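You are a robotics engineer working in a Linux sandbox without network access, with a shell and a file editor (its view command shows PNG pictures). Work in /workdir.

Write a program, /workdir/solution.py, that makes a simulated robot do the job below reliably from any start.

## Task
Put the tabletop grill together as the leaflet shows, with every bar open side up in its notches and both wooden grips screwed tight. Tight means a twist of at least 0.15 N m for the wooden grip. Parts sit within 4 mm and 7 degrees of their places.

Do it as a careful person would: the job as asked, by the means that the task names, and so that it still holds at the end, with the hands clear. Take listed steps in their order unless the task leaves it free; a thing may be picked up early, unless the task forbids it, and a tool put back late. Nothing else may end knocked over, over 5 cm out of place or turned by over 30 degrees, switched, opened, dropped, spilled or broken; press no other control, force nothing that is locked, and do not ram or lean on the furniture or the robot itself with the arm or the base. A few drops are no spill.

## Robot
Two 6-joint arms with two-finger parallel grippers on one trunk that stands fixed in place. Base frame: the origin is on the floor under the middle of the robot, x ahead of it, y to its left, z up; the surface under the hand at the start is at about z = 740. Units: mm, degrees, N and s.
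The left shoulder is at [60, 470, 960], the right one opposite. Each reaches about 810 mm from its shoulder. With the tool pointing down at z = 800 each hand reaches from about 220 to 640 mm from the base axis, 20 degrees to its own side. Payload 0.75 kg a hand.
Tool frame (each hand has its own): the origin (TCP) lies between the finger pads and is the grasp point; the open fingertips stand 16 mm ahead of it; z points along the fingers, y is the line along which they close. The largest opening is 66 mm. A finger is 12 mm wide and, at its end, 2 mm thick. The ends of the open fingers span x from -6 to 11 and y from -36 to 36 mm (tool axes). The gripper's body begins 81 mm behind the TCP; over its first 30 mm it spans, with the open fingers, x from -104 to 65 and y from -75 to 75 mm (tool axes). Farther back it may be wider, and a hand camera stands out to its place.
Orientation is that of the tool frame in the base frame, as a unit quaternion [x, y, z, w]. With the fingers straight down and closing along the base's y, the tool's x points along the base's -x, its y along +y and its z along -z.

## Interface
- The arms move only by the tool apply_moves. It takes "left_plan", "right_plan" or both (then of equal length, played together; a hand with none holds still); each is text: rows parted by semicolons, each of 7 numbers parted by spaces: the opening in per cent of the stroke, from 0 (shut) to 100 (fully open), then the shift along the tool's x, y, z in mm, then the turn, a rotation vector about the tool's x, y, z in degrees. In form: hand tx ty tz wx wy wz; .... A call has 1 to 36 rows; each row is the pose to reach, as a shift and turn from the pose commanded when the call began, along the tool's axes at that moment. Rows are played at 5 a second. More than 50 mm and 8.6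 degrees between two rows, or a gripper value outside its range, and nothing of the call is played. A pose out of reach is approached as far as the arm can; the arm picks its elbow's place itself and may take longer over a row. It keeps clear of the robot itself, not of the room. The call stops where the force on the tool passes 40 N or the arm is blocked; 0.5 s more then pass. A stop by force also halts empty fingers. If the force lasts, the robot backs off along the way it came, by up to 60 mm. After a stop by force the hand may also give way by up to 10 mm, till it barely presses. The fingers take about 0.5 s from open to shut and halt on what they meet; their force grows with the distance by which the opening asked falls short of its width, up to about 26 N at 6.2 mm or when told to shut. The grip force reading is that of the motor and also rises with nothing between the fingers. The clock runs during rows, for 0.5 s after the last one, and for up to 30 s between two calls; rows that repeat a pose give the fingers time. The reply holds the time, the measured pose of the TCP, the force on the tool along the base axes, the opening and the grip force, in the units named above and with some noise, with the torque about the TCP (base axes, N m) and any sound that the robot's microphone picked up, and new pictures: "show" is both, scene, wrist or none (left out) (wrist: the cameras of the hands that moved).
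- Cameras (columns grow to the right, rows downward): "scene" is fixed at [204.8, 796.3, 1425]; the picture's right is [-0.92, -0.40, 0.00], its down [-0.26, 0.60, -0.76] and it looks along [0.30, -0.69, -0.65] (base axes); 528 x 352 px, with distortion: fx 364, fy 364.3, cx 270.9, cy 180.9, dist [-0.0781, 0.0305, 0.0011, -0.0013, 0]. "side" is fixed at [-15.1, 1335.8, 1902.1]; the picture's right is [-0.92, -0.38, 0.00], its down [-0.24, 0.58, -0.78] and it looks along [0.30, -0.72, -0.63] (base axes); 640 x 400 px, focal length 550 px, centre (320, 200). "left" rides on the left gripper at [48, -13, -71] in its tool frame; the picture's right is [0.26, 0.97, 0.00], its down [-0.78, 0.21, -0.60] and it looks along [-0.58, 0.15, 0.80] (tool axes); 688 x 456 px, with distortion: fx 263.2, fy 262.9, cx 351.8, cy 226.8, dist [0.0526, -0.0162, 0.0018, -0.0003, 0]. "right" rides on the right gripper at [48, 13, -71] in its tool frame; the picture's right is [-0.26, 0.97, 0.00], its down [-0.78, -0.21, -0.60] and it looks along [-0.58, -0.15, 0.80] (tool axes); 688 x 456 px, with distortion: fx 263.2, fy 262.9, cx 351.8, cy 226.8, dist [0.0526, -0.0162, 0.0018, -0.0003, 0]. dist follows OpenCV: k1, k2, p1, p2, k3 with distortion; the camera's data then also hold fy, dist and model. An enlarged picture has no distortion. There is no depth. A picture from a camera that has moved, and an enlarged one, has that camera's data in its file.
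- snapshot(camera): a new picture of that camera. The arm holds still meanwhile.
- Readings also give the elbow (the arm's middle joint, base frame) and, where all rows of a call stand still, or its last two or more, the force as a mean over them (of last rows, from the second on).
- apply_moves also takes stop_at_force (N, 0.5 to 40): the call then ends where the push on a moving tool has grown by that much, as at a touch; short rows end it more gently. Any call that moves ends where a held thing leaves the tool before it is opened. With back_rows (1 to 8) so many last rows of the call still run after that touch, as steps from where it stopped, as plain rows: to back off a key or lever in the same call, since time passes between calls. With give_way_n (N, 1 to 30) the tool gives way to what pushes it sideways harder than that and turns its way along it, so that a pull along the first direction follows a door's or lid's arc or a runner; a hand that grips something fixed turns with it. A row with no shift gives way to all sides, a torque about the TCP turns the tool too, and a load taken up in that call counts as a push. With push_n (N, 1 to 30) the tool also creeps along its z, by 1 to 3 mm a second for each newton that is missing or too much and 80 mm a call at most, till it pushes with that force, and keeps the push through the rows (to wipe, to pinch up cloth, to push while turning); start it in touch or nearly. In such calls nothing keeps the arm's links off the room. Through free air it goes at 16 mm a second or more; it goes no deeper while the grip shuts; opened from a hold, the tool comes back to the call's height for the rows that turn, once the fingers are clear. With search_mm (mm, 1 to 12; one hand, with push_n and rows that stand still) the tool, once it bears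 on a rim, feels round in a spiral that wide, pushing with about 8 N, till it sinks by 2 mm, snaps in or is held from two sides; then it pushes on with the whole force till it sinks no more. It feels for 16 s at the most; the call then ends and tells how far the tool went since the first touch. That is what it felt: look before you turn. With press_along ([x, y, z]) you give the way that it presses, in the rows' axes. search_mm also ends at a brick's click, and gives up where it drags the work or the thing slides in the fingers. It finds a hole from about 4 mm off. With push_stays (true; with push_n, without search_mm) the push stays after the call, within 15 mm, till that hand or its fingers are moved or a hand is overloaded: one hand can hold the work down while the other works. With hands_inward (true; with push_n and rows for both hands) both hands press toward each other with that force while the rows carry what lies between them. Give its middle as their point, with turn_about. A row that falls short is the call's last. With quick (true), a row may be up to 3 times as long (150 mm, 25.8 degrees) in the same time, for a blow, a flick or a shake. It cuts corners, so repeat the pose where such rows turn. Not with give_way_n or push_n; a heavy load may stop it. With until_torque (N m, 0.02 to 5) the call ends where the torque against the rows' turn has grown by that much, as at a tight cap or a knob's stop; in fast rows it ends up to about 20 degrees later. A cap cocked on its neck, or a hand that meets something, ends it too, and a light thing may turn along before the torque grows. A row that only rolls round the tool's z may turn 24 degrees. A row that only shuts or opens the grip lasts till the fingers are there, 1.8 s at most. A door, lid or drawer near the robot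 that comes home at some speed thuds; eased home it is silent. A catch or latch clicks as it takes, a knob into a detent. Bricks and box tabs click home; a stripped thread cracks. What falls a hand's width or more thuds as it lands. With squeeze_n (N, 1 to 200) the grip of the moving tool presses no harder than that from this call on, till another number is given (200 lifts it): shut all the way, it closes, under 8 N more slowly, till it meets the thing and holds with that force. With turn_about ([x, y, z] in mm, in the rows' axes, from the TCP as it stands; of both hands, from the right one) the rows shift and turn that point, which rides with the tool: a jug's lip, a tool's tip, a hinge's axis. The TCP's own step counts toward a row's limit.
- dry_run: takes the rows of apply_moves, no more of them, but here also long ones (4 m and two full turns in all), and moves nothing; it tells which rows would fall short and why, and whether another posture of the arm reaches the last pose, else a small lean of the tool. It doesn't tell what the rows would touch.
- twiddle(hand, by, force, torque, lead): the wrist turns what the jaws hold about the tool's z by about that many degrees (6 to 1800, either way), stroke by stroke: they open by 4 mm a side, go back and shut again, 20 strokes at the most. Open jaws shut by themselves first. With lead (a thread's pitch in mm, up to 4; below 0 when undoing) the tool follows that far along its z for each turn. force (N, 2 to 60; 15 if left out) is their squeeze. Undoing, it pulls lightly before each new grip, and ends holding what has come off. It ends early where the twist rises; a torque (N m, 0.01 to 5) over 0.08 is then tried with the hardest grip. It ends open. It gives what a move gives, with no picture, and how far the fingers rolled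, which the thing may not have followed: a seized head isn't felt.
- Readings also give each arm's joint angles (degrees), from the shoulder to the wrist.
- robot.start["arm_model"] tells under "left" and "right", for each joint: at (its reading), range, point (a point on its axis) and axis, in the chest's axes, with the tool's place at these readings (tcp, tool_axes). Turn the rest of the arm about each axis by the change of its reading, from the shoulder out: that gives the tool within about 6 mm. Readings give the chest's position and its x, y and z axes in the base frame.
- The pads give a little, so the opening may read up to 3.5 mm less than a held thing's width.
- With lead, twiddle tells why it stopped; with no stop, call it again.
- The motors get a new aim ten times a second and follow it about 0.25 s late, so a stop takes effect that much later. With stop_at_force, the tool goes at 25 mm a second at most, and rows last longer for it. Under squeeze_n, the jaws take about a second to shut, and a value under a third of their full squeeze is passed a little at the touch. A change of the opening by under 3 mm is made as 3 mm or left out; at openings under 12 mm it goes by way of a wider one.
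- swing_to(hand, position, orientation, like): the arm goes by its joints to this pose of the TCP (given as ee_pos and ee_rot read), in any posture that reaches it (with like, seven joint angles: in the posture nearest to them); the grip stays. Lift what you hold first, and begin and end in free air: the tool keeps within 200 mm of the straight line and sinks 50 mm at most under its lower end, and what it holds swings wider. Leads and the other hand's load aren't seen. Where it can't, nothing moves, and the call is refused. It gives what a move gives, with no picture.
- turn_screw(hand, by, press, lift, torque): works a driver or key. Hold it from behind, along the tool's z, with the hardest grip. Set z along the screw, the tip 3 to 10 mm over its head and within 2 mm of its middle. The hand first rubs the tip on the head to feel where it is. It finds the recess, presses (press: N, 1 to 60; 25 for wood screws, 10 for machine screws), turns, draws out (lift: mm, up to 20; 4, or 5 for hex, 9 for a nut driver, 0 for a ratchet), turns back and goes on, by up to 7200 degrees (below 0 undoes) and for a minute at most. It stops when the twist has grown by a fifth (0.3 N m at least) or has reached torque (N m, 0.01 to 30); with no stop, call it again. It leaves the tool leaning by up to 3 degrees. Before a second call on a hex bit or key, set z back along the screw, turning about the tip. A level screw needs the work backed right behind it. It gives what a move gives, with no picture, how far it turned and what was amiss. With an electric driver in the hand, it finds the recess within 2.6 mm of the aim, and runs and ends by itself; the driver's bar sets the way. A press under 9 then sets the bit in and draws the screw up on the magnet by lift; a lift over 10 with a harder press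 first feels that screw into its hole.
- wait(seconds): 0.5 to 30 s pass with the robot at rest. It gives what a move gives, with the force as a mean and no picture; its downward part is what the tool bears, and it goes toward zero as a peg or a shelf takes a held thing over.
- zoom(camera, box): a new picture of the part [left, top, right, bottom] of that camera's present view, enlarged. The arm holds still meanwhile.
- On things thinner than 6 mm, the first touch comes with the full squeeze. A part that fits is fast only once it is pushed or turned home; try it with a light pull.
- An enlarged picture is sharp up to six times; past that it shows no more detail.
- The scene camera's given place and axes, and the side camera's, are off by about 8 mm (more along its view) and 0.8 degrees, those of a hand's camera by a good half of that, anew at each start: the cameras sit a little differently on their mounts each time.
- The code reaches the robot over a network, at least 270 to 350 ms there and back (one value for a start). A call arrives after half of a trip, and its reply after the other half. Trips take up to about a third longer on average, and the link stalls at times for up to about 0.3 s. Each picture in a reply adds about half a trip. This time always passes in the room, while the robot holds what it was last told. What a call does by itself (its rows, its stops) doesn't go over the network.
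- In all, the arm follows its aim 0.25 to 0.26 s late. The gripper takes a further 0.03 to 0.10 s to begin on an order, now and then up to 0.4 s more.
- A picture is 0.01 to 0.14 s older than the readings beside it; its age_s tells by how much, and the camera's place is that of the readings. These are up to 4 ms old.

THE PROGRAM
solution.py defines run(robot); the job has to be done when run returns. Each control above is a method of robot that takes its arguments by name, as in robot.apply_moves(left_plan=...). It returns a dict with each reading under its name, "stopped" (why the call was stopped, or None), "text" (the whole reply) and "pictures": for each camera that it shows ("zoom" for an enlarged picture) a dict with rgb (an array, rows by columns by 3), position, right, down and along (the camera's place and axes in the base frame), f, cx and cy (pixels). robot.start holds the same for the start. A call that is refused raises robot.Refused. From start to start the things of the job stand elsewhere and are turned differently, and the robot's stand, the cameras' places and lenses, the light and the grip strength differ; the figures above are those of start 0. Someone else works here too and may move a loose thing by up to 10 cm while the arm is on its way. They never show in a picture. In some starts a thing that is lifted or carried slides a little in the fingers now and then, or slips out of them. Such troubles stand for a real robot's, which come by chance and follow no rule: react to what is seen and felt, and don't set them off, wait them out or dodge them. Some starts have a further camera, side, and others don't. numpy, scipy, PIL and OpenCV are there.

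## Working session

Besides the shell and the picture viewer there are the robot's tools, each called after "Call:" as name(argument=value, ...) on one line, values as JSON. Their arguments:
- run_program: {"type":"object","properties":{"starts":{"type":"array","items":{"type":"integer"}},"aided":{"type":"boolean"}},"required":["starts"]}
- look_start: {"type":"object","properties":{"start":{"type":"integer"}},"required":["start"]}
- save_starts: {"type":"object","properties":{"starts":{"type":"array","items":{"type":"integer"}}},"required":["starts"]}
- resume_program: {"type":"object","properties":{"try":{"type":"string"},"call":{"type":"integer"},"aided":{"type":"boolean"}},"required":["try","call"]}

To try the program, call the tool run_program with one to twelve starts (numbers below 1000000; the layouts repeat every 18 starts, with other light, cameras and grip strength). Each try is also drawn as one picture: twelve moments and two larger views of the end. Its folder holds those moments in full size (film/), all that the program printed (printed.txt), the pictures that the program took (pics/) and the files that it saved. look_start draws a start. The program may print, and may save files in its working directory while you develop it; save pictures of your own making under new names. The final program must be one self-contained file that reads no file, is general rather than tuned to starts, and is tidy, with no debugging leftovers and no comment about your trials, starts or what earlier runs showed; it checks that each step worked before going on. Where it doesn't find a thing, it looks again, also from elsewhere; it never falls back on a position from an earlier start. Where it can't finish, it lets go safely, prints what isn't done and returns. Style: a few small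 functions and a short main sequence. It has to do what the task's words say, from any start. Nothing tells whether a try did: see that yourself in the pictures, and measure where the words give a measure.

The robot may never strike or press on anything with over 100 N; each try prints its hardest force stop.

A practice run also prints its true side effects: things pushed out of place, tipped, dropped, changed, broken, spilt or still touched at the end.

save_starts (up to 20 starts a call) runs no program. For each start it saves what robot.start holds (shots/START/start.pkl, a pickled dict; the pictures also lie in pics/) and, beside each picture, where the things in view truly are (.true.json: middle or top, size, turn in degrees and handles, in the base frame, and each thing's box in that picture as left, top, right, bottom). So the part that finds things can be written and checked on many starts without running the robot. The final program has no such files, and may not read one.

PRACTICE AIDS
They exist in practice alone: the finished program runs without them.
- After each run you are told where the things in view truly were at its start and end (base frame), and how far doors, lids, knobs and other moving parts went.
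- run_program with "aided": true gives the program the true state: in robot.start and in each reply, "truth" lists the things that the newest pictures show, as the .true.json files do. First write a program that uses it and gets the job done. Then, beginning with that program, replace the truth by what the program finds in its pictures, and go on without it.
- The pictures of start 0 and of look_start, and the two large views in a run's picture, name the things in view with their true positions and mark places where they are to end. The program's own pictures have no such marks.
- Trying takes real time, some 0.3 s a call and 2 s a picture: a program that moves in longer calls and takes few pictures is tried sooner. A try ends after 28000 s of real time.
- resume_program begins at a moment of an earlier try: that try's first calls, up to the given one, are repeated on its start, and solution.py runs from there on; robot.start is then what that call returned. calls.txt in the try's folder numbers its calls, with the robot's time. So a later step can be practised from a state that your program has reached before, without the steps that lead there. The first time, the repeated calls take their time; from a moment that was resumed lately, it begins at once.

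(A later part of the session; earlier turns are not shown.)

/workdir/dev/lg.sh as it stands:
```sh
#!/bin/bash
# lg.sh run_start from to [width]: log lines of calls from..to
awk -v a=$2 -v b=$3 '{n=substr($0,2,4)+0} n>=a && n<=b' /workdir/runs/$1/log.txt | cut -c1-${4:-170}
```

View /workdir/runs/036_start169/film.png

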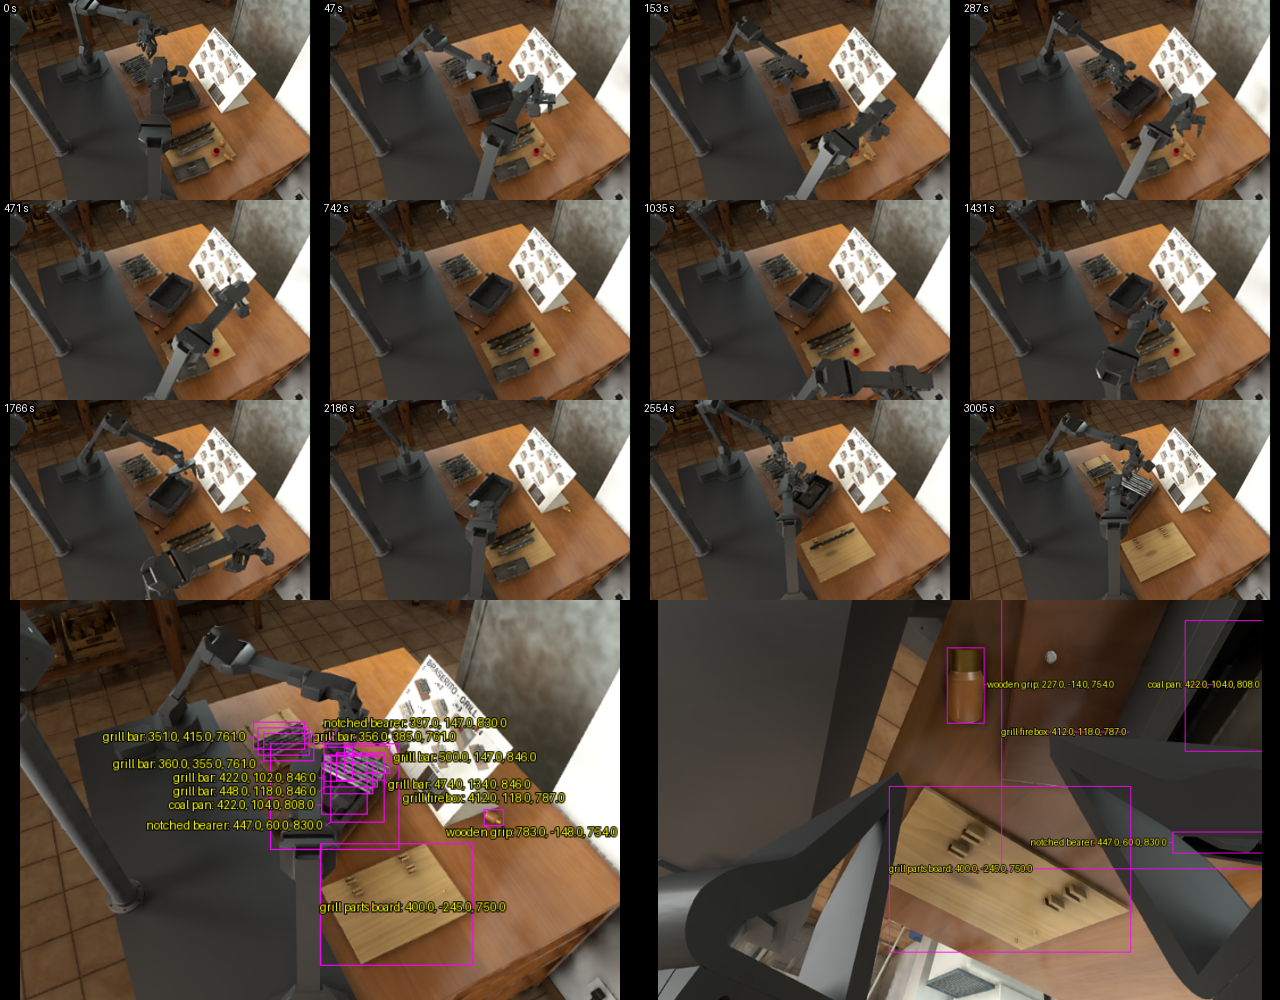

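```bash
cd /workdir && dev/lg.sh 036_start169 150 166 220; echo ......; dev/lg.sh 036_start169 812 895 220
```

```text
[ 150   401]     move right 11 err [-1.37  2.2  -0.9 ] 0.31 dq [ 0.22  0.03  0.15  0.38 -0.08 -0.18] F [11.4, 2.6, -3.1] w 65.7
[ 152   402]   see 152 right f275 board1:54/1.00/1.1 pan3:109/0.98/0.2 cup4:74/0.97/0.1 grip16:84/0.90/0.4
[ 153   405]     move right 5 err [ 0.67  0.66 -0.27] 0.24 dq [-0.04  0.18 -0.29  0.42  0.22 -0.36] F [-9.0, -2.3, 3.5] w 38.0
[ 154   406]     nudge right moved [ 0.87 -0.19 -9.95] err [-0.82 -0.59 -0.64] max 1.0 elbow 107 F [-8.5, -2.0, 3.4]
[ 155   407]     nudge right moved [ 2.01  0.79 -7.85] err [-0.88 -0.8  -0.13] max 1.2 elbow 106 F [-9.0, -2.3, 3.5]
[ 156   408]     nudge right moved [ 2.23  1.67 -6.02] err [-0.08  0.24 -0.14] max 0.3 elbow 106 F [-9.3, -2.7, 3.9]
[ 157   410] picked w 26.2 [ 0.    0.05  0.   -0.43  0.   -0.13]
[ 157   410] lower grip16
[ 158   414] STOPPED apply_moves stopped in row 13 (right hand): the held thing left the tool; the commanded pose is now the measured one
[ 158   414]   text apply_moves ['stopped in row 13 (right hand): the held thing left the tool; the commanded pose is now the measured one']
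[ 158   414] TROUBLE stopped in row 13 (right hand): the held thing left the tool; the commanded pose is now the measured one
[ 160   420]     move left 12 err [-0.58  1.2   0.46] 0.27 dq [-0.34  0.03 -0.14  0.17  0.35 -0.3 ] F [7.8, -1.2, 3.2] w 66.1
[ 162   424]     move right 6 err [-1.56 -1.2  -3.69] 0.49 dq [-0.08  0.23  0.3   0.11 -0.06 -0.05] F [-2.5, -0.4, -6.3] w 8.0
[ 163   426]     move right 4 err [-0.78 -2.13 -4.87] 0.70 dq [-0.11  0.43  0.17 -0.19  0.08 -0.03] F [-0.2, 0.5, -6.5] w 66.1
[ 165   430]     move right 10 err [ 0.56  0.68 -1.42] 0.36 dq [ 0.24  0.28  0.01 -0.17  0.02  0.4 ] F [8.1, 2.5, 5.6] w 66.1
[ 165   430] FIND grip16 (np.float64(559.7736061036248), np.float64(-244.88238953566486))
[ 166   433]     move right 7 err [ 1.03 -1.09 -1.75] 0.43 dq [-0.12  0.23  0.02 -0.18  0.07  0.1 ] F [-9.4, -7.3, -6.6] w 66.1
......
[ 812  2180]     nudge right moved [-0.68  0.99  0.2 ] err [ 0.19 -0.15  1.05] max 0.3 elbow 99 F [5.3, 1.7, -4.8]
[ 813  2181] picked w 31.2 [ 0.    0.59  0.   -0.13  0.    1.15]
[ 813  2181] lower cup4
[ 815  2188]     move right 17 err [-0.53  0.2  -0.39] 0.15 dq [ 0.12  0.04  0.03 -0.14 -0.05  0.1 ] F [2.1, 1.2, 2.9] w 30.8
[ 817  2189]   see 817 right f275 firebox0:180/0.70/0.5 board1:50/1.00/0.5 cup4:118/0.96/1.1 bearer6:30/0.92/0.0 grip15:29/0.86/0.3
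[ 817  2189]     held cup4 [-0.06  0.81 -0.    0.32 -0.12  0.19] c=[296.  -95.5 764.7] yaw=111.0 tilt=0.4 sd [0.6  0.86 0.76 0.64 0.35 0.71]
[ 818  2195]     move left 13 err [1.07 0.8  0.29] 0.73 dq [ 0.06  0.06 -0.23 -0.74  0.56  0.19] F [1.0, -1.7, 4.4] w 66.1
[ 820  2196]   see 820 left f1166 firebox0:65/0.93/0.9 board1:102/0.77/0.7 cup4:112/0.88/0.6 grip15:96/0.75/0.1
[ 820  2196]     held cup4 [-0.04  0.77  0.01  0.4   0.05  0.07] c=[294.6 -96.8 763.1] yaw=110.8 tilt=0.5 sd [0.49 0.6  0.76 0.44 0.29 0.4 ]
[ 820  2196] insert cup4 c=[294.6 -96.8 763.1] yaw=110.8 tilt=0.5
[ 821  2198]     nudge right moved [ 2.15  0.87 -0.55] err [-0.17 -0.58 -0.55] max 0.7 elbow 98 F [0.2, 3.0, 2.0]
[ 822  2200]     nudge right moved [ 0.69  0.3  -2.93] err [ 0.5  -0.14  1.57] max 0.6 elbow 98 F [-1.6, -2.3, 2.7]
[ 823  2201]     nudge right moved [ 0.22 -0.26 -2.14] err [ 0.88 -0.51  2.36] max 1.1 elbow 98 F [-2.4, -3.9, 8.0]
[ 824  2202]     nudge right moved [ 0.1   3.51 -0.13] err [0.95 3.46 3.44] max 3.8 elbow 98 F [-5.8, -10.4, 10.5]
[ 824  2202] inserted 0.4 cup4 [-0.54 -0.66  0.3   2.9  -2.11  0.38]
[ 824  2202] let_go c=[297.9 -91.9 757.4] yaw=111.1 tilt=0.9
[ 826  2205]     move right 6 err [-0.21  0.55  0.44] 0.54 dq [ 0.21 -0.21  0.28 -0.43 -0.48  0.34] F [0.3, 1.0, -6.2] w 46.0
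[ 827  2207]     move right 3 err [-1.1  -0.96 -1.3 ] 0.11 dq [ 0.06 -0.12  0.5  -0.01 -0.43  0.16] F [-1.7, 0.0, -6.0] w 65.7
[ 831  2210]   see 829 right f275 firebox0:397/0.74/0.2 board1:65/1.00/0.2 rack2:74/0.94/0.3 bearer6:27/0.78/0.0 bar8:266/0.72/0.1 bar9:76/0.66/0.0 bar10:196/0.66/0.1 bar12:270/0.61/0.1 bar13:238/0.64/0.2 bar14:250/0.88/
[ 831  2210]   see 831 left f1159 firebox0:76/0.96/0.3 board1:135/0.70/0.4 bearer6:54/0.91/0.3 grip15:96/0.79/0.1
[ 831  2210]   hunt cup4 2 c=[297.7 -91.4 757.7] yaw=110.8 tilt=0.4
[ 831  2210] relocated cup4 c=[297.7 -91.4 757.7] yaw=110.8 tilt=0.4
[ 831  2210] PUT cup4 c=[297.7 -91.4 757.7] yaw=110.8 tilt=0.4
[ 831  2210] route cup4 1.4 left [  0. -12.   0.  -0.   0. -20.] goal
[ 831  2210] route pan3 4.9 right [  0.  32.   0.   0.   0. -22.] goal
[ 831  2210] pick pan3 c=[ 312.4 -329.3  767.6] yaw=-5.9 tilt=0.2
[ 832  2217]     move right 8 err [ 0.15 -0.06  0.03] 0.22 dq [ 0.04 -0.1   0.08 -0.1  -0.16  0.13] F [1.1, 0.2, 2.7] w 65.7
[ 834  2219]   see 834 right f275 board1:37/1.00/0.0 pan3:324/0.93/0.4 gutter5:117/0.84/0.2 bearer7:52/0.90/0.0
[ 835  2221]     move right 5 err [1.76 0.83 0.66] 0.24 dq [-0.05  0.11 -0.41  0.14  0.23 -0.15] F [4.5, 0.5, 3.5] w 22.4
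[ 836  2222]     nudge right moved [-2.78 -1.68 -2.09] err [-1.03 -0.95 -1.42] max 1.5 elbow 108 F [5.3, -0.5, 1.9]
[ 837  2224]     nudge right moved [0.74 0.26 0.89] err [-0.38 -0.17 -0.44] max 0.7 elbow 108 F [-0.6, 1.4, 1.5]
[ 838  2225]     nudge right moved [-2.83  0.43 -6.72] err [ 2.57 -0.65  1.79] max 2.7 elbow 109 F [2.5, -0.6, 3.2]
[ 839  2226]     nudge right moved [ -8.28   1.65 -10.44] err [-0.81  0.49 -0.71] max 1.0 elbow 110 F [3.2, 0.5, 3.0]
[ 840  2227]     nudge right moved [-1.73  0.09 -5.06] err [ 1.01  0.22 -0.13] max 1.2 elbow 111 F [3.5, 0.1, 3.9]
[ 841  2228] picked w 5.7 [ 0.    0.01  0.    0.21  0.   -0.34]
[ 841  2228] lower pan3
[ 842  2233]     move left 13 err [ 1.42  0.12 -0.95] 0.41 dq [-0.29  0.42 -0.2   0.31  0.08 -0.2 ] F [0.3, -0.9, -5.8] w 66.1
[ 845  2247]     move right 29 err [-2.32 -2.17 -5.77] 0.83 dq [0.08 0.19 0.48 0.14 0.17 0.06] F [0.4, 1.1, 0.4] w 5.7
[ 847  2248]   see 847 right f275 firebox0:77/0.97/1.2 rack2:116/0.81/1.0 pan3:142/0.93/0.7 bar9:378/0.79/0.1
[ 847  2248]     held pan3 [ 0.19 -0.12  0.06  0.61 -0.1  -0.89] c=[414.8  99.5 818.6] yaw=-150.1 tilt=0.9 seat0 [ 0.19 -0.89 -0.15  3.41  1.33  9.72] sd [0.55 0.53 0.38 0.61 0.3  0.5 ]
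[ 848  2254]     move left 8 err [1.08 0.51 2.36] 0.37 dq [-0.05 -0.13 -0.32 -0.25  0.23  0.45] F [0.9, -0.2, 6.0] w 66.1
[ 850  2255]   see 850 left f594 firebox0:550/0.87/0.4 pan3:345/0.91/1.0
[ 850  2255]     held pan3 [-0.    0.15 -0.02 -0.18 -0.2  -0.96] c=[414.1  98.8 816.5] yaw=-150.0 tilt=0.9 seat0 [ 0.62 -0.62 -0.06  4.26  1.76  7.63] sd [0.32 0.29 0.26 0.35 0.24 0.37]
[ 850  2255] insert pan3 c=[414.1  98.8 816.5] yaw=-150.0 tilt=0.9 seat0 [ 0.62 -0.62 -0.06  4.26  1.76  7.63]
[ 851  2257]     nudge right moved [1.76 2.82 0.96] err [-1.09 -0.29  1.04] max 1.5 elbow 49 F [-6.6, -11.6, -0.2]
[ 852  2258]     nudge right moved [ 1.45  0.87 -1.14] err [ 0.63  0.58 -0.03] max 0.9 elbow 49 F [-10.3, -18.0, -0.7]
[ 853  2259]     nudge right moved [ 0.44 -0.52  0.33] err [ 1.1  -0.11  0.28] max 1.3 elbow 48 F [-8.5, -16.6, -1.4]
[ 854  2260]     nudge right moved [-1.41  0.89 -0.21] err [-0.35  0.84  0.07] max 0.9 elbow 48 F [-1.4, -3.2, -0.2]
[ 855  2261]     nudge right moved [-1.05 -1.39 -6.15] err [-1.53 -0.58 -1.7 ] max 1.8 elbow 49 F [1.7, 4.8, -0.1]
[ 856  2262]     nudge right moved [ 2.14  0.17 -1.86] err [ 0.77 -0.27  2.71] max 1.0 elbow 49 F [-10.4, -18.0, 0.4]
[ 857  2263]     nudge right moved [ 0.45  0.82 -0.03] err [1.27 0.68 4.51] max 1.5 elbow 49 F [-7.8, -13.8, 2.3]
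[ 857  2263] inserted -0.3 pan3 [-0.13  0.38 -0.07 -1.44  0.05 -0.28]
[ 857  2263] let_go c=[418.  102.7 808.6] yaw=-150.0 tilt=0.4 seat0 [-0.13  0.38 -0.07 -1.44  0.05 -0.28]
[ 859  2267]     move right 6 err [ 0.14 -0.79 -0.63] 0.22 dq [ 0.02 -0.09  0.34 -0.38 -0.19  0.42] F [9.0, 18.0, -3.9] w 21.7
[ 860  2269]     move right 4 err [ 0.62 -0.39 -0.18] 0.06 dq [-0.09 -0.03  0.09  0.06 -0.11 -0.04] F [6.5, 10.3, -3.2] w 66.1
[ 864  2272]   see 862 right f275 firebox0:459/0.88/0.3 rack2:163/0.82/1.6 cup4:58/0.93/0.1 bar9:502/0.82/0.7 bar10:376/0.78/0.9 bar13:372/0.94/0.1 bar14:128/0.97/0.1 grip15:73/0.95/0.2
[ 864  2272]   see 864 left f594 firebox0:707/0.78/0.4 board1:31/0.61/0.3
[ 864  2272]   hunt pan3 2 c=[418.  102.8 808.5] yaw=-150.0 tilt=0.3 seat0 [-0.23 -0.16 -0.1  -1.36 -0.06 -0.44]
[ 864  2272] relocated pan3 c=[418.  102.8 808.5] yaw=-150.0 tilt=0.3 seat0 [-0.23 -0.16 -0.1  -1.36 -0.06 -0.44]
[ 864  2272] PUT pan3 c=[418.  102.8 808.5] yaw=-150.0 tilt=0.3 seat0 [-0.23 -0.16 -0.1  -1.36 -0.06 -0.44]
[ 864  2272] INSPECT
[ 865  2278]     move left 5 err [-1.24  0.16  0.61] 0.26 dq [ 0.06 -0.35  0.45 -0.03 -0.19 -0.23] F [-15.3, 7.1, -4.2] w 66.1
[ 867  2279]   see 867 left f451 firebox0:580/0.82/0.3 board1:45/0.76/0.6 rack2:82/0.81/0.1 pan3:406/0.83/0.1 bar9:231/1.00/0.7 bar10:140/1.00/0.3 bar13:52/0.94/0.2
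[ 868  2283]     move right 6 err [0.02 0.37 0.45] 0.45 dq [ 0.19  0.15 -0.37 -0.62  0.42  0.37] F [8.7, 11.3, 2.7] w 66.1
[ 870  2285]   see 870 right f456 firebox0:842/0.80/0.8 rack2:175/0.70/0.4 pan3:433/0.90/0.1 bar8:168/0.98/0.5 bar9:297/0.91/0.2 bar10:220/0.89/0.2 bar13:173/0.97/0.0 bar14:171/0.98/0.1
[ 870  2285] route cup4 1.4 left [  0. -12.   0.  -0.   0. -20.] goal
[ 870  2285] pick cup4 c=[297.7 -91.5 757.6] yaw=110.8 tilt=0.4
[ 872  2294]     move right 12 err [ 0.21 -0.52  0.35] 0.25 dq [-0.11  0.18 -0.24 -0.01  0.28 -0.2 ] F [8.2, 1.8, 4.9] w 66.1
[ 873  2299]     move left 10 err [ 1.38 -0.73 -0.34] 0.44 dq [ 0.03  0.17 -0.2  -0.44 -0.15  0.2 ] F [-4.2, 10.2, 2.4] w 66.1
[ 875  2300]   see 875 left f275 firebox0:142/0.79/0.1 board1:233/0.89/2.6 cup4:156/0.97/0.4 gutter5:271/0.97/0.4 bearer6:217/0.66/1.4 bearer7:174/0.65/0.7 grip15:45/1.00/0.0
[ 876  2303]     move left 5 err [0.42 1.34 0.02] 0.22 dq [-0.07 -0.12  0.21 -0.03  0.11 -0.15] F [-7.0, 17.4, 2.0] w 46.0
[ 877  2304]     nudge left moved [ 0.72 -3.09  0.66] err [ 1.18 -1.81  0.7 ] max 2.2 elbow 54 F [-7.2, 19.9, 2.2]
[ 878  2305]     nudge left moved [-2.21  3.11 -3.74] err [-1.06  1.54 -3.08] max 1.9 elbow 54 F [2.3, -4.6, 1.8]
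[ 879  2306]     nudge left moved [ 0.3 -1.1  2.8] err [-0.77  0.42 -0.28] max 0.9 elbow 54 F [-7.0, 16.7, 1.0]
[ 880  2308]     nudge left moved [ 2.84 -6.32 -0.14] err [ 1.07 -4.92  8.03] max 5.2 elbow 53 F [-0.8, 0.4, 2.9]
[ 880  2308] TROUBLE the fingers have met something over the grease cup
[ 882  2311]     move left 6 err [ 0.41  0.6  -1.71] 0.40 dq [ 0.01  0.3  -0.28 -0.23  0.32  0.05] F [7.6, -20.0, -4.5] w 54.0
[ 883  2313]     move left 4 err [ 0.91  0.78 -1.21] 0.40 dq [-0.05  0.26 -0.29 -0.19  0.38  0.03] F [8.0, -19.1, -2.3] w 66.1
[ 884  2318]     move left 18 err [-0.17 -1.17 -2.34] 0.40 dq [ 0.23  0.08  0.36  0.02 -0.21 -0.1 ] F [9.5, -3.2, 5.3] w 66.1
[ 884  2318] route cup4 1.7 left [  0. -12.   0.  -0.   0. -20.] goal
[ 884  2318] pick cup4 c=[297.4 -91.4 757.6] yaw=110.8 tilt=0.4
[ 885  2323]     move left 18 err [0.52 0.39 1.87] 0.32 dq [ 0.03 -0.26  0.15 -0.3  -0.01  0.01] F [-6.9, 17.4, 0.6] w 66.1
[ 887  2324]   see 887 left f275 firebox0:147/0.81/0.3 board1:233/0.85/0.8 cup4:156/0.99/0.4 gutter5:272/0.97/0.3 bearer6:211/0.79/1.1 bearer7:175/0.70/0.5 grip15!:48/0.04/0.0
[ 888  2327]     move left 5 err [-0.35  1.55  0.45] 0.14 dq [-0.03 -0.47  0.85 -0.   -0.41  0.13] F [-7.5, 16.8, 3.0] w 46.0
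[ 889  2328]     nudge left moved [ 1.19 -2.08 -0.28] err [ 0.82 -0.46  0.15] max 1.0 elbow 53 F [-8.0, 20.0, 1.5]
[ 890  2330]     nudge left moved [ 1.94 -3.69 -4.58] err [ 1.8  -2.94  3.97] max 3.6 elbow 53 F [-1.3, 3.6, 3.4]
[ 891  2331]     nudge left moved [ -1.04   3.33 -15.31] err [-0.34  2.04 -4.12] max 2.1 elbow 53 F [-7.2, 19.0, 3.1]
[ 892  2332]     nudge left moved [ 1.01 -3.59 -0.63] err [ 0.01 -0.73  0.48] max 0.8 elbow 52 F [-5.2, 12.3, 2.9]
[ 893  2333] picked w 33.1 [ 0.   -0.05  0.    1.5   0.    0.98]
[ 893  2333] lower cup4
[ 895  2340]     move left 27 err [ 1.6  -0.91  1.19] 0.15 dq [ 0.01  0.06 -0.41 -0.27  0.27  0.28] F [2.7, -1.7, 3.4] w 32.3
```

```bash
cd /workdir && cat src/i_plan.py src/e_parts.py
```

```text
# ---------------------------------------------------------------- planning grasps

RELAY_COST = 9
HOVER = shift(z=-75)
FLOORS = TABLE + np.array([0, 8, 17, 50])
Step = collections.namedtuple("Step", "cost arm grasp board place final")


def as_grasped(kind, poses, grasp):
    """The poses and the grasp to go by in taking parts that all lie the same way up. A round part's spin is free.
    A thin wall that lies over is taken at a slant, and the fingers roll it up as they shut."""
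    up = poses[0, 2, :3]
    lean = np.degrees(np.arctan2(up[1], up[2]))
    if kind.spins is ALL_ROUND and up[2] < 0.95:
        return poses @ turn("z", np.degrees(np.arctan2(up[1], up[0]))), grasp
    if grasp.width < 5 and 46 < abs(lean) < 130:
        y, z = (grasp.tool @ shift(4, 0, 16))[1:3, 3]
        wall, depth = shift(0, abs(y) * np.sign(lean), (z + kind.shape.high[2]) / 2), kind.shape.high[2] - z
        opening = round(depth * np.tan(min(44, abs(lean) - 46) * DEG) + grasp.width + 7.5)
        return poses @ wall @ turn("x", 46 * np.sign(lean) - lean) @ inv(wall), grasp._replace(opening=opening)
    return poses, grasp


def tool_costs(arm, tools, opening, relief):
    """How awkward each tool pose is; infinite where it is out of reach or the hand has no room.
    A stretched arm cannot make fine moves."""
    costs = np.full(tools.shape[:-2], np.inf)
    able = tools[tools[..., 2, 2] < -0.55]
    q, lifted, drawn = (arm.joints(T) for T in (able, shift(z=30) @ able, able @ HOVER))
    room = np.min([joint_room(q), joint_room(lifted) + 3, joint_room(drawn) + 3], 0)
    awkward = 8 / (abs(room) + 2) + (np.maximum(0, 52 - q[:, 2]) / 6) ** 2 + 6 * (1 + able[:, 2, 2] + able[:, 2, 1] ** 2)
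    costs[tools[..., 2, 2] < -0.55] = np.where(room > 0, awkward, np.inf)
    for some in batches(np.argwhere(costs < np.inf)):
        hands = carry(tools[tuple(some.T)], hand_points(opening))
        drawn = carry(tools[tuple(some.T)] @ HOVER, hand_points(OPEN)[::8])
        snug = relief.room(hands, 1)
        cramped = 25.0 * (snug < 1.5) + 2 * (relief.room(hands, 3) < 1.5) + (relief.room(hands, 8) < 3)
        costs[tuple(some.T)] += np.where((snug < -0.5) | (relief.room(drawn, 3) < 1.5), np.inf, cramped)
    return costs


def best_tools(arm, kind, poses, grasp, relief):
    """For each pose of a part, the least awkward tool pose for a grasp, and its cost."""
    tools = poses[:, None] @ kind.spins @ grasp.tool
    costs = tool_costs(arm, tools, grasp.opening, relief)
    costs += abs(arm.joints(tools)[..., 5]) / 300
    return tools[np.arange(len(poses)), costs.argmin(1)], costs.min(1)


def grasp_costs(world, thing, poses):
    """The cost of the best grasp on a part at each of these poses."""
    relief = obstacles(world, thing)
    return np.min([grasp.cost + best_tools(arm, thing.kind, *as_grasped(thing.kind, poses, grasp), relief)[1]
                   for arm in world.arms for grasp in thing.kind.grasps], 0)


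def level_places(world, kind, stance, relief):
    """Places with a flat and free floor for a part, most of them midway between the arms."""
    count, outline = 4000, ConvexHull(world.table).equations
    x, y, yaw = RANDOM.uniform(230, 650, count), RANDOM.normal(0, 220, count), RANDOM.uniform(0, 360, count)
    poses = lowered(relief, kind.shape, shift(x, y) @ turn("z", yaw) @ stance)
    points = carry(poses, kind.shape.skin[::1 + len(kind.shape.skin) // 60])
    points[..., 2] = points[..., 2].min(1, keepdims=True)
    free = lies_flat(relief, kind.shape, poses) & (relief.room(points, 10) > -1) & (abs(points[:, :1, 2] - FLOORS).min(1) < 1.5)
    on_table = (points[..., :2] @ outline[:, :2].T + outline[:, 2]).max((1, 2)) < -25
    return poses[free & on_table][:160]


def bridges(world, kind, stance, relief):
    """Places for a long part across the firebox's rim or, if it lies over, across two bars that sit side by side."""
    x, yaw, flip = grid(np.arange(-60, 61, 30), (70, 90, 110), (0, 180))
    spots = [*shift(x, 17.5, 95) @ turn("z", yaw + flip), *shift(0, [0, 17.5, 35] * 2, 95) @ turn("z", [0, 180] * 3)]
    spots = list(world.box.pose @ spots[:None if kind is NOTCHED_BEARER else len(x)])
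    bars = [bar.pose for bar in world.known() if bar.kind is GRILL_BAR and not bar.holder and bar.pose[2, 2] > 0.99]
    for one, other in itertools.combinations(bars if stance[2, 2] < 0.9 else [], 2):
        x, y, z = (inv(one) @ other)[:3, 3]
        if abs(x) < 10 and 50 < abs(y) < 130 and abs(z) < 3:
            level = shift(*one[:3, 3]) @ turn("z", heading(one))
            spots += list(level @ shift([-35, 0, 35] * 2, y / 2, BAR.high[2]) @ turn("z", [90, -90] * 3))
    corners = carry(stance, kind.shape.corners)
    poses = spots @ shift(0, -corners[:, 1].mean(), -corners[:, 2].min()) @ stance
    return poses[relief.room(carry(poses, kind.shape.skin), 3) > -2]


def relay_places(world, thing, relief):
    """Where a part can be set down to be taken anew, in groups of one stance each. A channel that lies on its back is
    set down so far over that it falls on its side; a bearer that lies flat is laid where a finger gets under it."""
    kind = thing.kind
    if kind.spins is ALL_ROUND:
        groups = [level_places(world, kind, stance, relief) for stance in kind.stances]
    elif kind is GRILL_BAR or kind is NOTCHED_BEARER:
        groups = [np.reshape(free_seats(world, kind), (-1, 4, 4))]
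    else:
        groups = [level_places(world, kind, ONE_WAY[0], relief)]
    if kind is GREASE_GUTTER:
        groups.append(bridges(world, kind, ONE_WAY[0], relief))
    if thing.where()[2, 2] < 0.65 and kind is NOTCHED_BEARER:
        groups.append(bridges(world, kind, kind.stances[1], relief))
    elif thing.where()[2, 2] < 0.65 and (kind is GRILL_BAR or kind is GREASE_GUTTER):
        for lift, stance in ((0, kind.stances[1]), (7, turn("x", 125))):
            groups.append(shift(z=lift) @ np.concatenate([places(world, kind, stance, relief) for places in (level_places, bridges)]))
    return [group for group in groups if len(group)]


def step_to(world, cost, arm, grasp, target, final=False):
    """A step whose target goes by the board that bears it."""
    board = next((board for board in world.known() if not board.kind.grasps and board.bears(target)), world.box)
    return Step(cost, arm, grasp, board, inv(board.pose) @ target, final)


def route(world, thing, goal, ahead=False):
    """The first step of the cheapest way to bring a part to its goal, with up to three relays. After failures other ways
    get a chance. A part that is made ready ahead of its turn has to wait beside the firebox."""
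    kind, relief = thing.kind, obstacles(world, thing)
    ways = [(arm, grasp) for arm in world.arms for grasp in kind.grasps]
    if thing.holder:
        ways.append((thing.holder, thing.grasp._replace(tool=inv(thing.pose))))

    def putting(poses):
        return np.array([best_tools(arm, kind, poses, grasp, relief)[1] for arm, grasp in ways])

    def taking(poses):
        return own[:, None] + [best_tools(arm, kind, *as_grasped(kind, poses, grasp), relief)[1] for arm, grasp in ways]

    own = np.array([grasp.cost for _, grasp in ways]) + 2 * thing.failures * RANDOM.random(len(ways))
    last_leg = putting(goal[None])[:, 0]
    if kind is WOODEN_GRIP:
        last_leg += [0 if grasp.tool[2, 2] < -0.99 else np.inf for _, grasp in ways]
    begin = np.r_[np.full(len(ways) - 1, np.inf), 0] if thing.holder else taking(thing.pose[None])[:, 0]
    direct = last_leg + (np.inf if ahead and (thing.holder or world.box.bears(thing.pose)) else 0)
    onward, targets = direct, np.array([goal] * len(ways))
    groups = relay_places(world, thing, relief) if (begin + direct).min() > RELAY_COST + 3 and begin.min() < np.inf else []
    if groups:
        places, puts = np.concatenate(groups), [putting(group) for group in groups]
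        takes = np.hstack([own[:, None] + costs if kind.spins is ALL_ROUND or group[0, 2, 2] > 0.9 else taking(group)
                           for group, costs in zip(groups, puts)])
        rest = (takes + last_leg[:, None]).min(0) + np.where(ahead & world.box.bears(places), np.inf, 0)
        for _ in range(3):
            by_relay = np.hstack(puts) + rest + RELAY_COST
            rest = np.minimum(rest, (takes + by_relay.min(1, keepdims=True)).min(0))
        onward = np.minimum(direct, by_relay.min(1))
        targets[onward < direct] = places[by_relay.argmin(1)][onward < direct]
    best = (begin + onward).argmin()
    arm, grasp = ways[best]
    target = best_tools(arm, kind, targets[[best]], grasp, relief)[0][0] @ inv(grasp.tool)
    return step_to(world, (begin + onward)[best], arm, grasp, target, onward[best] == direct[best])


# ---------------------------------------------------------------- the parts and their places

Kind = collections.namedtuple("Kind", "name shape tint core least stances spins grasps seats", defaults=[(), ()])
Grasp = collections.namedtuple("Grasp", "tool opening width cost sink", defaults=[0])

GREY, RED, AMBER = np.array([-6, 0, 6, 1.8]), np.array([3, -3, 0, -1.7]), np.array([2, 0, -2, -0.7])
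ANY_COLOUR = np.array([0, 0, 0, 0.5])
ONE_WAY, BOTH_WAYS, ALL_ROUND = turn("z", [0]), turn("z", [0, 180]), turn("z", np.arange(0, 360, 15))
RACK_SEATS, HOLDER_SEATS, PEG_SEATS = shift(0, np.arange(-90, 91, 30), 14.5), shift(0, [56, 94], 8), shift(125, [-35, -85], 8)


def loaded(carrier, part, seats):
    return Shape(carrier.solids + [carry(seat, solid) for seat in seats for solid in part.solids], spacing=6)


def pinches(offsets, ys, z, opening, width, cost=0):
    """Grasps across a long part with the fingertips down to height z; the hand may lean along the part."""
    return [Grasp(shift(x, y, z + abs(lean) / 14) @ turn("y", 180 + lean) @ shift(-4, 0, -16), opening, width,
                  cost + (lean / 25) ** 2 + 1.5 * (x / max(1, *offsets)) ** 2)
            for x in offsets for y in ys for lean in range(-40, 41, 8)]


def floor_pinches(shape, rolls):
    """Grasps from above across a long part that has rolled over. The fingertips sink until they touch what it lies on."""
    grasps = []
    for roll in rolls:
        points = carry(turn("x", roll), shape.skin)
        ys = points[abs(points[:, 0]) < 25, 1]
        floor, width = turn("x", -roll) @ shift(0, (ys.min() + ys.max()) / 2, points[:, 2].min()), np.ptp(ys)
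        grasps += [grasp._replace(tool=floor @ grasp.tool, sink=2.5) for grasp in pinches((-15, 15), [0], 3, round(width) + 9, width, 4)]
    return grasps


def round_grasps(z, depth, leans, opening, width):
    """Grasps across a round part's axis at height z, with the fingertips depth beyond that point."""
    return [Grasp(shift(z=z) @ turn("y", 180 + lean) @ shift(-3 * (lean != 0), 0, depth - 16), opening, width, 0)
            for lean in leans]


def along(half, y, z):
    return block(np.linspace(-half, half, 8 // len(y)), y, [z])


BOX = Kind("firebox", FIREBOX, GREY, along(100, (-30, 65), 60), 0.5, ONE_WAY, ONE_WAY)
PARTS_BOARD = Kind("parts board", loaded(BOARD, BEARER, HOLDER_SEATS), GREY, along(110, (56, 94), 26), 0.4, ONE_WAY, ONE_WAY)
BAR_RACK = Kind("bar rack", loaded(RACK, BAR, RACK_SEATS), GREY, along(70, (-60, 60), 24), 0.4, ONE_WAY, BOTH_WAYS)
COAL_PAN = Kind("coal pan", PAN, GREY, along(72, (-25, 25), 10), 0.52, ONE_WAY, BOTH_WAYS,
                pinches((-8, 0, 8), [0], 20, 22, 5.6), shift([0], 17.5, 50))
GREASE_CUP = Kind("grease cup", CUP, RED, block((-9, 9), (-9, 9), (8, 26)), 0.25, turn("y", [0, 90]), ALL_ROUND,
                  round_grasps(26, 6, (0, 12, -12, 24, -24, 36, -36), 46, 34)
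                  + round_grasps(17, 6, (45, -45, 65, -65, 90, -90, 115, -115, 135, -135), 46, 34),
                  shift([0], -78.5, 19))
GREASE_GUTTER = Kind("grease gutter", GUTTER, GREY, along(95, [0], 8), 0.55, turn("x", [0, 90, 180]), BOTH_WAYS,
                     pinches((-40, -20, 0, 20, 40), (-10.2, 10.2), 6, 11, 1.6) + floor_pinches(GUTTER, (90, -90, 180)),
                     shift([0], -70, 78.3))
NOTCHED_BEARER = Kind("bearer", BEARER, GREY, along(115, [0], 18), 0.42, turn("x", [0, 90]), BOTH_WAYS,
                      pinches((-30, -15, 0, 15, 30), [0], 14, 18, 4) + pinches((-30, -15, 15, 30), [0], 20, 14, 4, 2)
                      + floor_pinches(BEARER, (90, -90)), shift(0, [67.5, -32.5], 72))
GRILL_BAR = Kind("bar", BAR, GREY, along(80, [0], 9), 0.55, turn("x", [0, 61, 90, 180]), BOTH_WAYS,
                 pinches((-30, -15, 0, 15, 30), [0], 8.5, 24, 16) + pinches((-20, 0, 20), (-7.35, 7.35), 9.5, 11, 1.3, 8)
                 + floor_pinches(BAR, (61, -61, 90, -90, 180)), shift(np.arange(-90, 91, 30), 17.5, 100) @ turn("z", 90))
WOODEN_GRIP = Kind("wooden grip", GRIP, AMBER, block((-6, 6), (-6, 6), (6, 40)), 0.55, turn("y", [0, 90]), ALL_ROUND,
                   round_grasps(43, 6, [0], 38, 27.6) + round_grasps(36, 7, (25, -25, 40, -40, 50, -50, 65, -65, 90, -90), 38, 27.6)
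                   + round_grasps(28, 7, (115, -115, 135, -135), 38, 27.6)
                   + [Grasp(shift(z=25) @ turn("z", a) @ turn("x", 90) @ shift(-3, 0, -9 - a / 4), 62, 50, 2) for a in (0, 5, 10)],
                   shift([-168, 168], 0, 19))
LEAFLET_ORDER = (COAL_PAN, GREASE_CUP, GREASE_GUTTER, NOTCHED_BEARER, GRILL_BAR, WOODEN_GRIP)
```

```bash
cd /workdir && for d in runs/0[23]*_start*; do [ -f $d/log.txt ] || continue; awk -v d=$d '/ (pick|lower) /{p=$0} / lower /{l=$4 $5} /TROUBLE.*(left the tool|slipped out)/{s=1; print d, "SLIP", p; print "     ", $0} s&&/FIND/{if(s==1)print "     ",$0; s=2} s&&/(verified True|relocated| pick )/{print "     ",$0; s=0}' $d/log.txt; done | cut -c1-170 | sed 's/np.float64//g' | grep -a -A3 "SLIP.*\(grip\|cup\)" | head -120
```

```text
runs/023_start57 SLIP [ 149   310] lower grip15
      [ 151   317] TROUBLE stopped in row 12 (right hand): the held thing left the tool; the commanded pose is now the measured one
      [ 154   323] FIND grip15 ((562.4860895657225), (-94.1629256522858))
      [ 161   336] verified True c=[ 575.8 -172.7  762.5] yaw=-149.0 tilt=89.0
--
runs/027_start96 SLIP [ 899  1633] lower grip16
      [ 900  1636] TROUBLE stopped in row 8 (right hand): the held thing left the tool; the commanded pose is now the measured one
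      [ 903  1642] FIND grip16 ((550.3667114681336), (-224.68109170182294))
      [ 913  1662] verified True c=[ 558.1 -325.5  774. ] yaw=4.2 tilt=0.5
--
runs/033_start130 SLIP [ 842  1585] lower grip16
      [ 843  1589] TROUBLE stopped in row 11 (right hand): the held thing left the tool; the commanded pose is now the measured one
      [ 850  1603] FIND grip16 ((513.6808054036599), (-184.967617841581))
      [ 860  1624] verified True c=[ 525.5 -283.5  761.8] yaw=105.2 tilt=90.0
--
runs/033_start140 SLIP [ 858  1664] lower grip15
      [ 859  1667] TROUBLE stopped in row 6 (right hand): the held thing left the tool; the commanded pose is now the measured one
      [ 866  1684] FIND grip15 ((584.4705090335632), (-311.255256594433))
      [ 876  1704] verified True c=[ 589.4 -402.7  773.6] yaw=23.2 tilt=0.1
--
runs/033_start141 SLIP [ 756  1609] lower grip16
      [ 757  1612] TROUBLE stopped in row 8 (right hand): the held thing left the tool; the commanded pose is now the measured one
      [ 765  1631] FIND grip16 ((440.4651089819138), (-281.6597736444533))
      [ 775  1653] verified True c=[ 418.4 -294.1  761.9] yaw=141.9 tilt=89.9
--
runs/035_start154 SLIP [1037  2006] lower grip16
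      [1136  2205] TROUBLE stopped in row 1 (left hand): the held thing left the tool; the commanded pose is now the measured one
      [1177  2262] relocated grip16 c=[439.6 230.6 788.5] yaw=-88.3 tilt=1.0 seat0 [-0.57 -0.91  0.72  1.57  0.39  4.43]
runs/035_start154 SLIP [1037  2006] lower grip16
      [1301  2433] TROUBLE stopped in row 1 (left hand): the held thing left the tool; the commanded pose is now the measured one
runs/035_start154 SLIP [1037  2006] lower grip16
      [1324  2468] TROUBLE stopped in row 1 (left hand): the held thing left the tool; the commanded pose is now the measured one
      [1351  2512] relocated grip16 c=[438.  233.4 790.6] yaw=-86.8 tilt=3.1 seat0 [ 0.57 -3.08  2.22 -0.34 -0.65  6.55]
runs/035_start156 SLIP [ 406   827] lower bar11
--
runs/036_start169 SLIP [ 157   410] lower grip16
      [ 158   414] TROUBLE stopped in row 13 (right hand): the held thing left the tool; the commanded pose is now the measured one
      [ 165   430] FIND grip16 ((559.7736061036248), (-244.88238953566486))
      [ 801  2157] pick cup4 c=[ 465.6 -305.4  765.6] yaw=21.1 tilt=0.1
--
runs/036_start171 SLIP [  86   302] lower grip16
      [  87   305] TROUBLE stopped in row 8 (right hand): the held thing left the tool; the commanded pose is now the measured one
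      [  94   322] FIND grip16 ((515.5114646145881), (-439.40509049081845))
      [  97   326] pick grip16 c=[ 516.2 -438.9  773. ] yaw=-1.7 tilt=0.2
runs/036_start176 SLIP [ 148   387] lower grip16
      [ 149   390] TROUBLE stopped in row 5 (right hand): the held thing left the tool; the commanded pose is now the measured one
      [ 155   405] FIND grip16 ((518.1972626387997), (-464.28377597347094))
      [ 164   424] verified True c=[ 541.5 -492.2  762.7] yaw=96.4 tilt=91.2
```

```bash
cd /workdir && sed -n 156,160p runs/036_start169/calls.txt | cut -c1-1200; for s in 162 166; do grep -an "TROUBLE" runs/036_start$s/log.txt; done
```

```text
156 408.2 s apply_moves
157 409.5 s apply_moves
158 413.6 s apply_moves
159 418.9 s apply_moves
160 420.1 s apply_moves
351:[ 319   686] TROUBLE the fingers shut to 0.0 mm on the grease gutter
921:[ 805  1623] TROUBLE the fingers shut to 0.0 mm on the wooden grip
```

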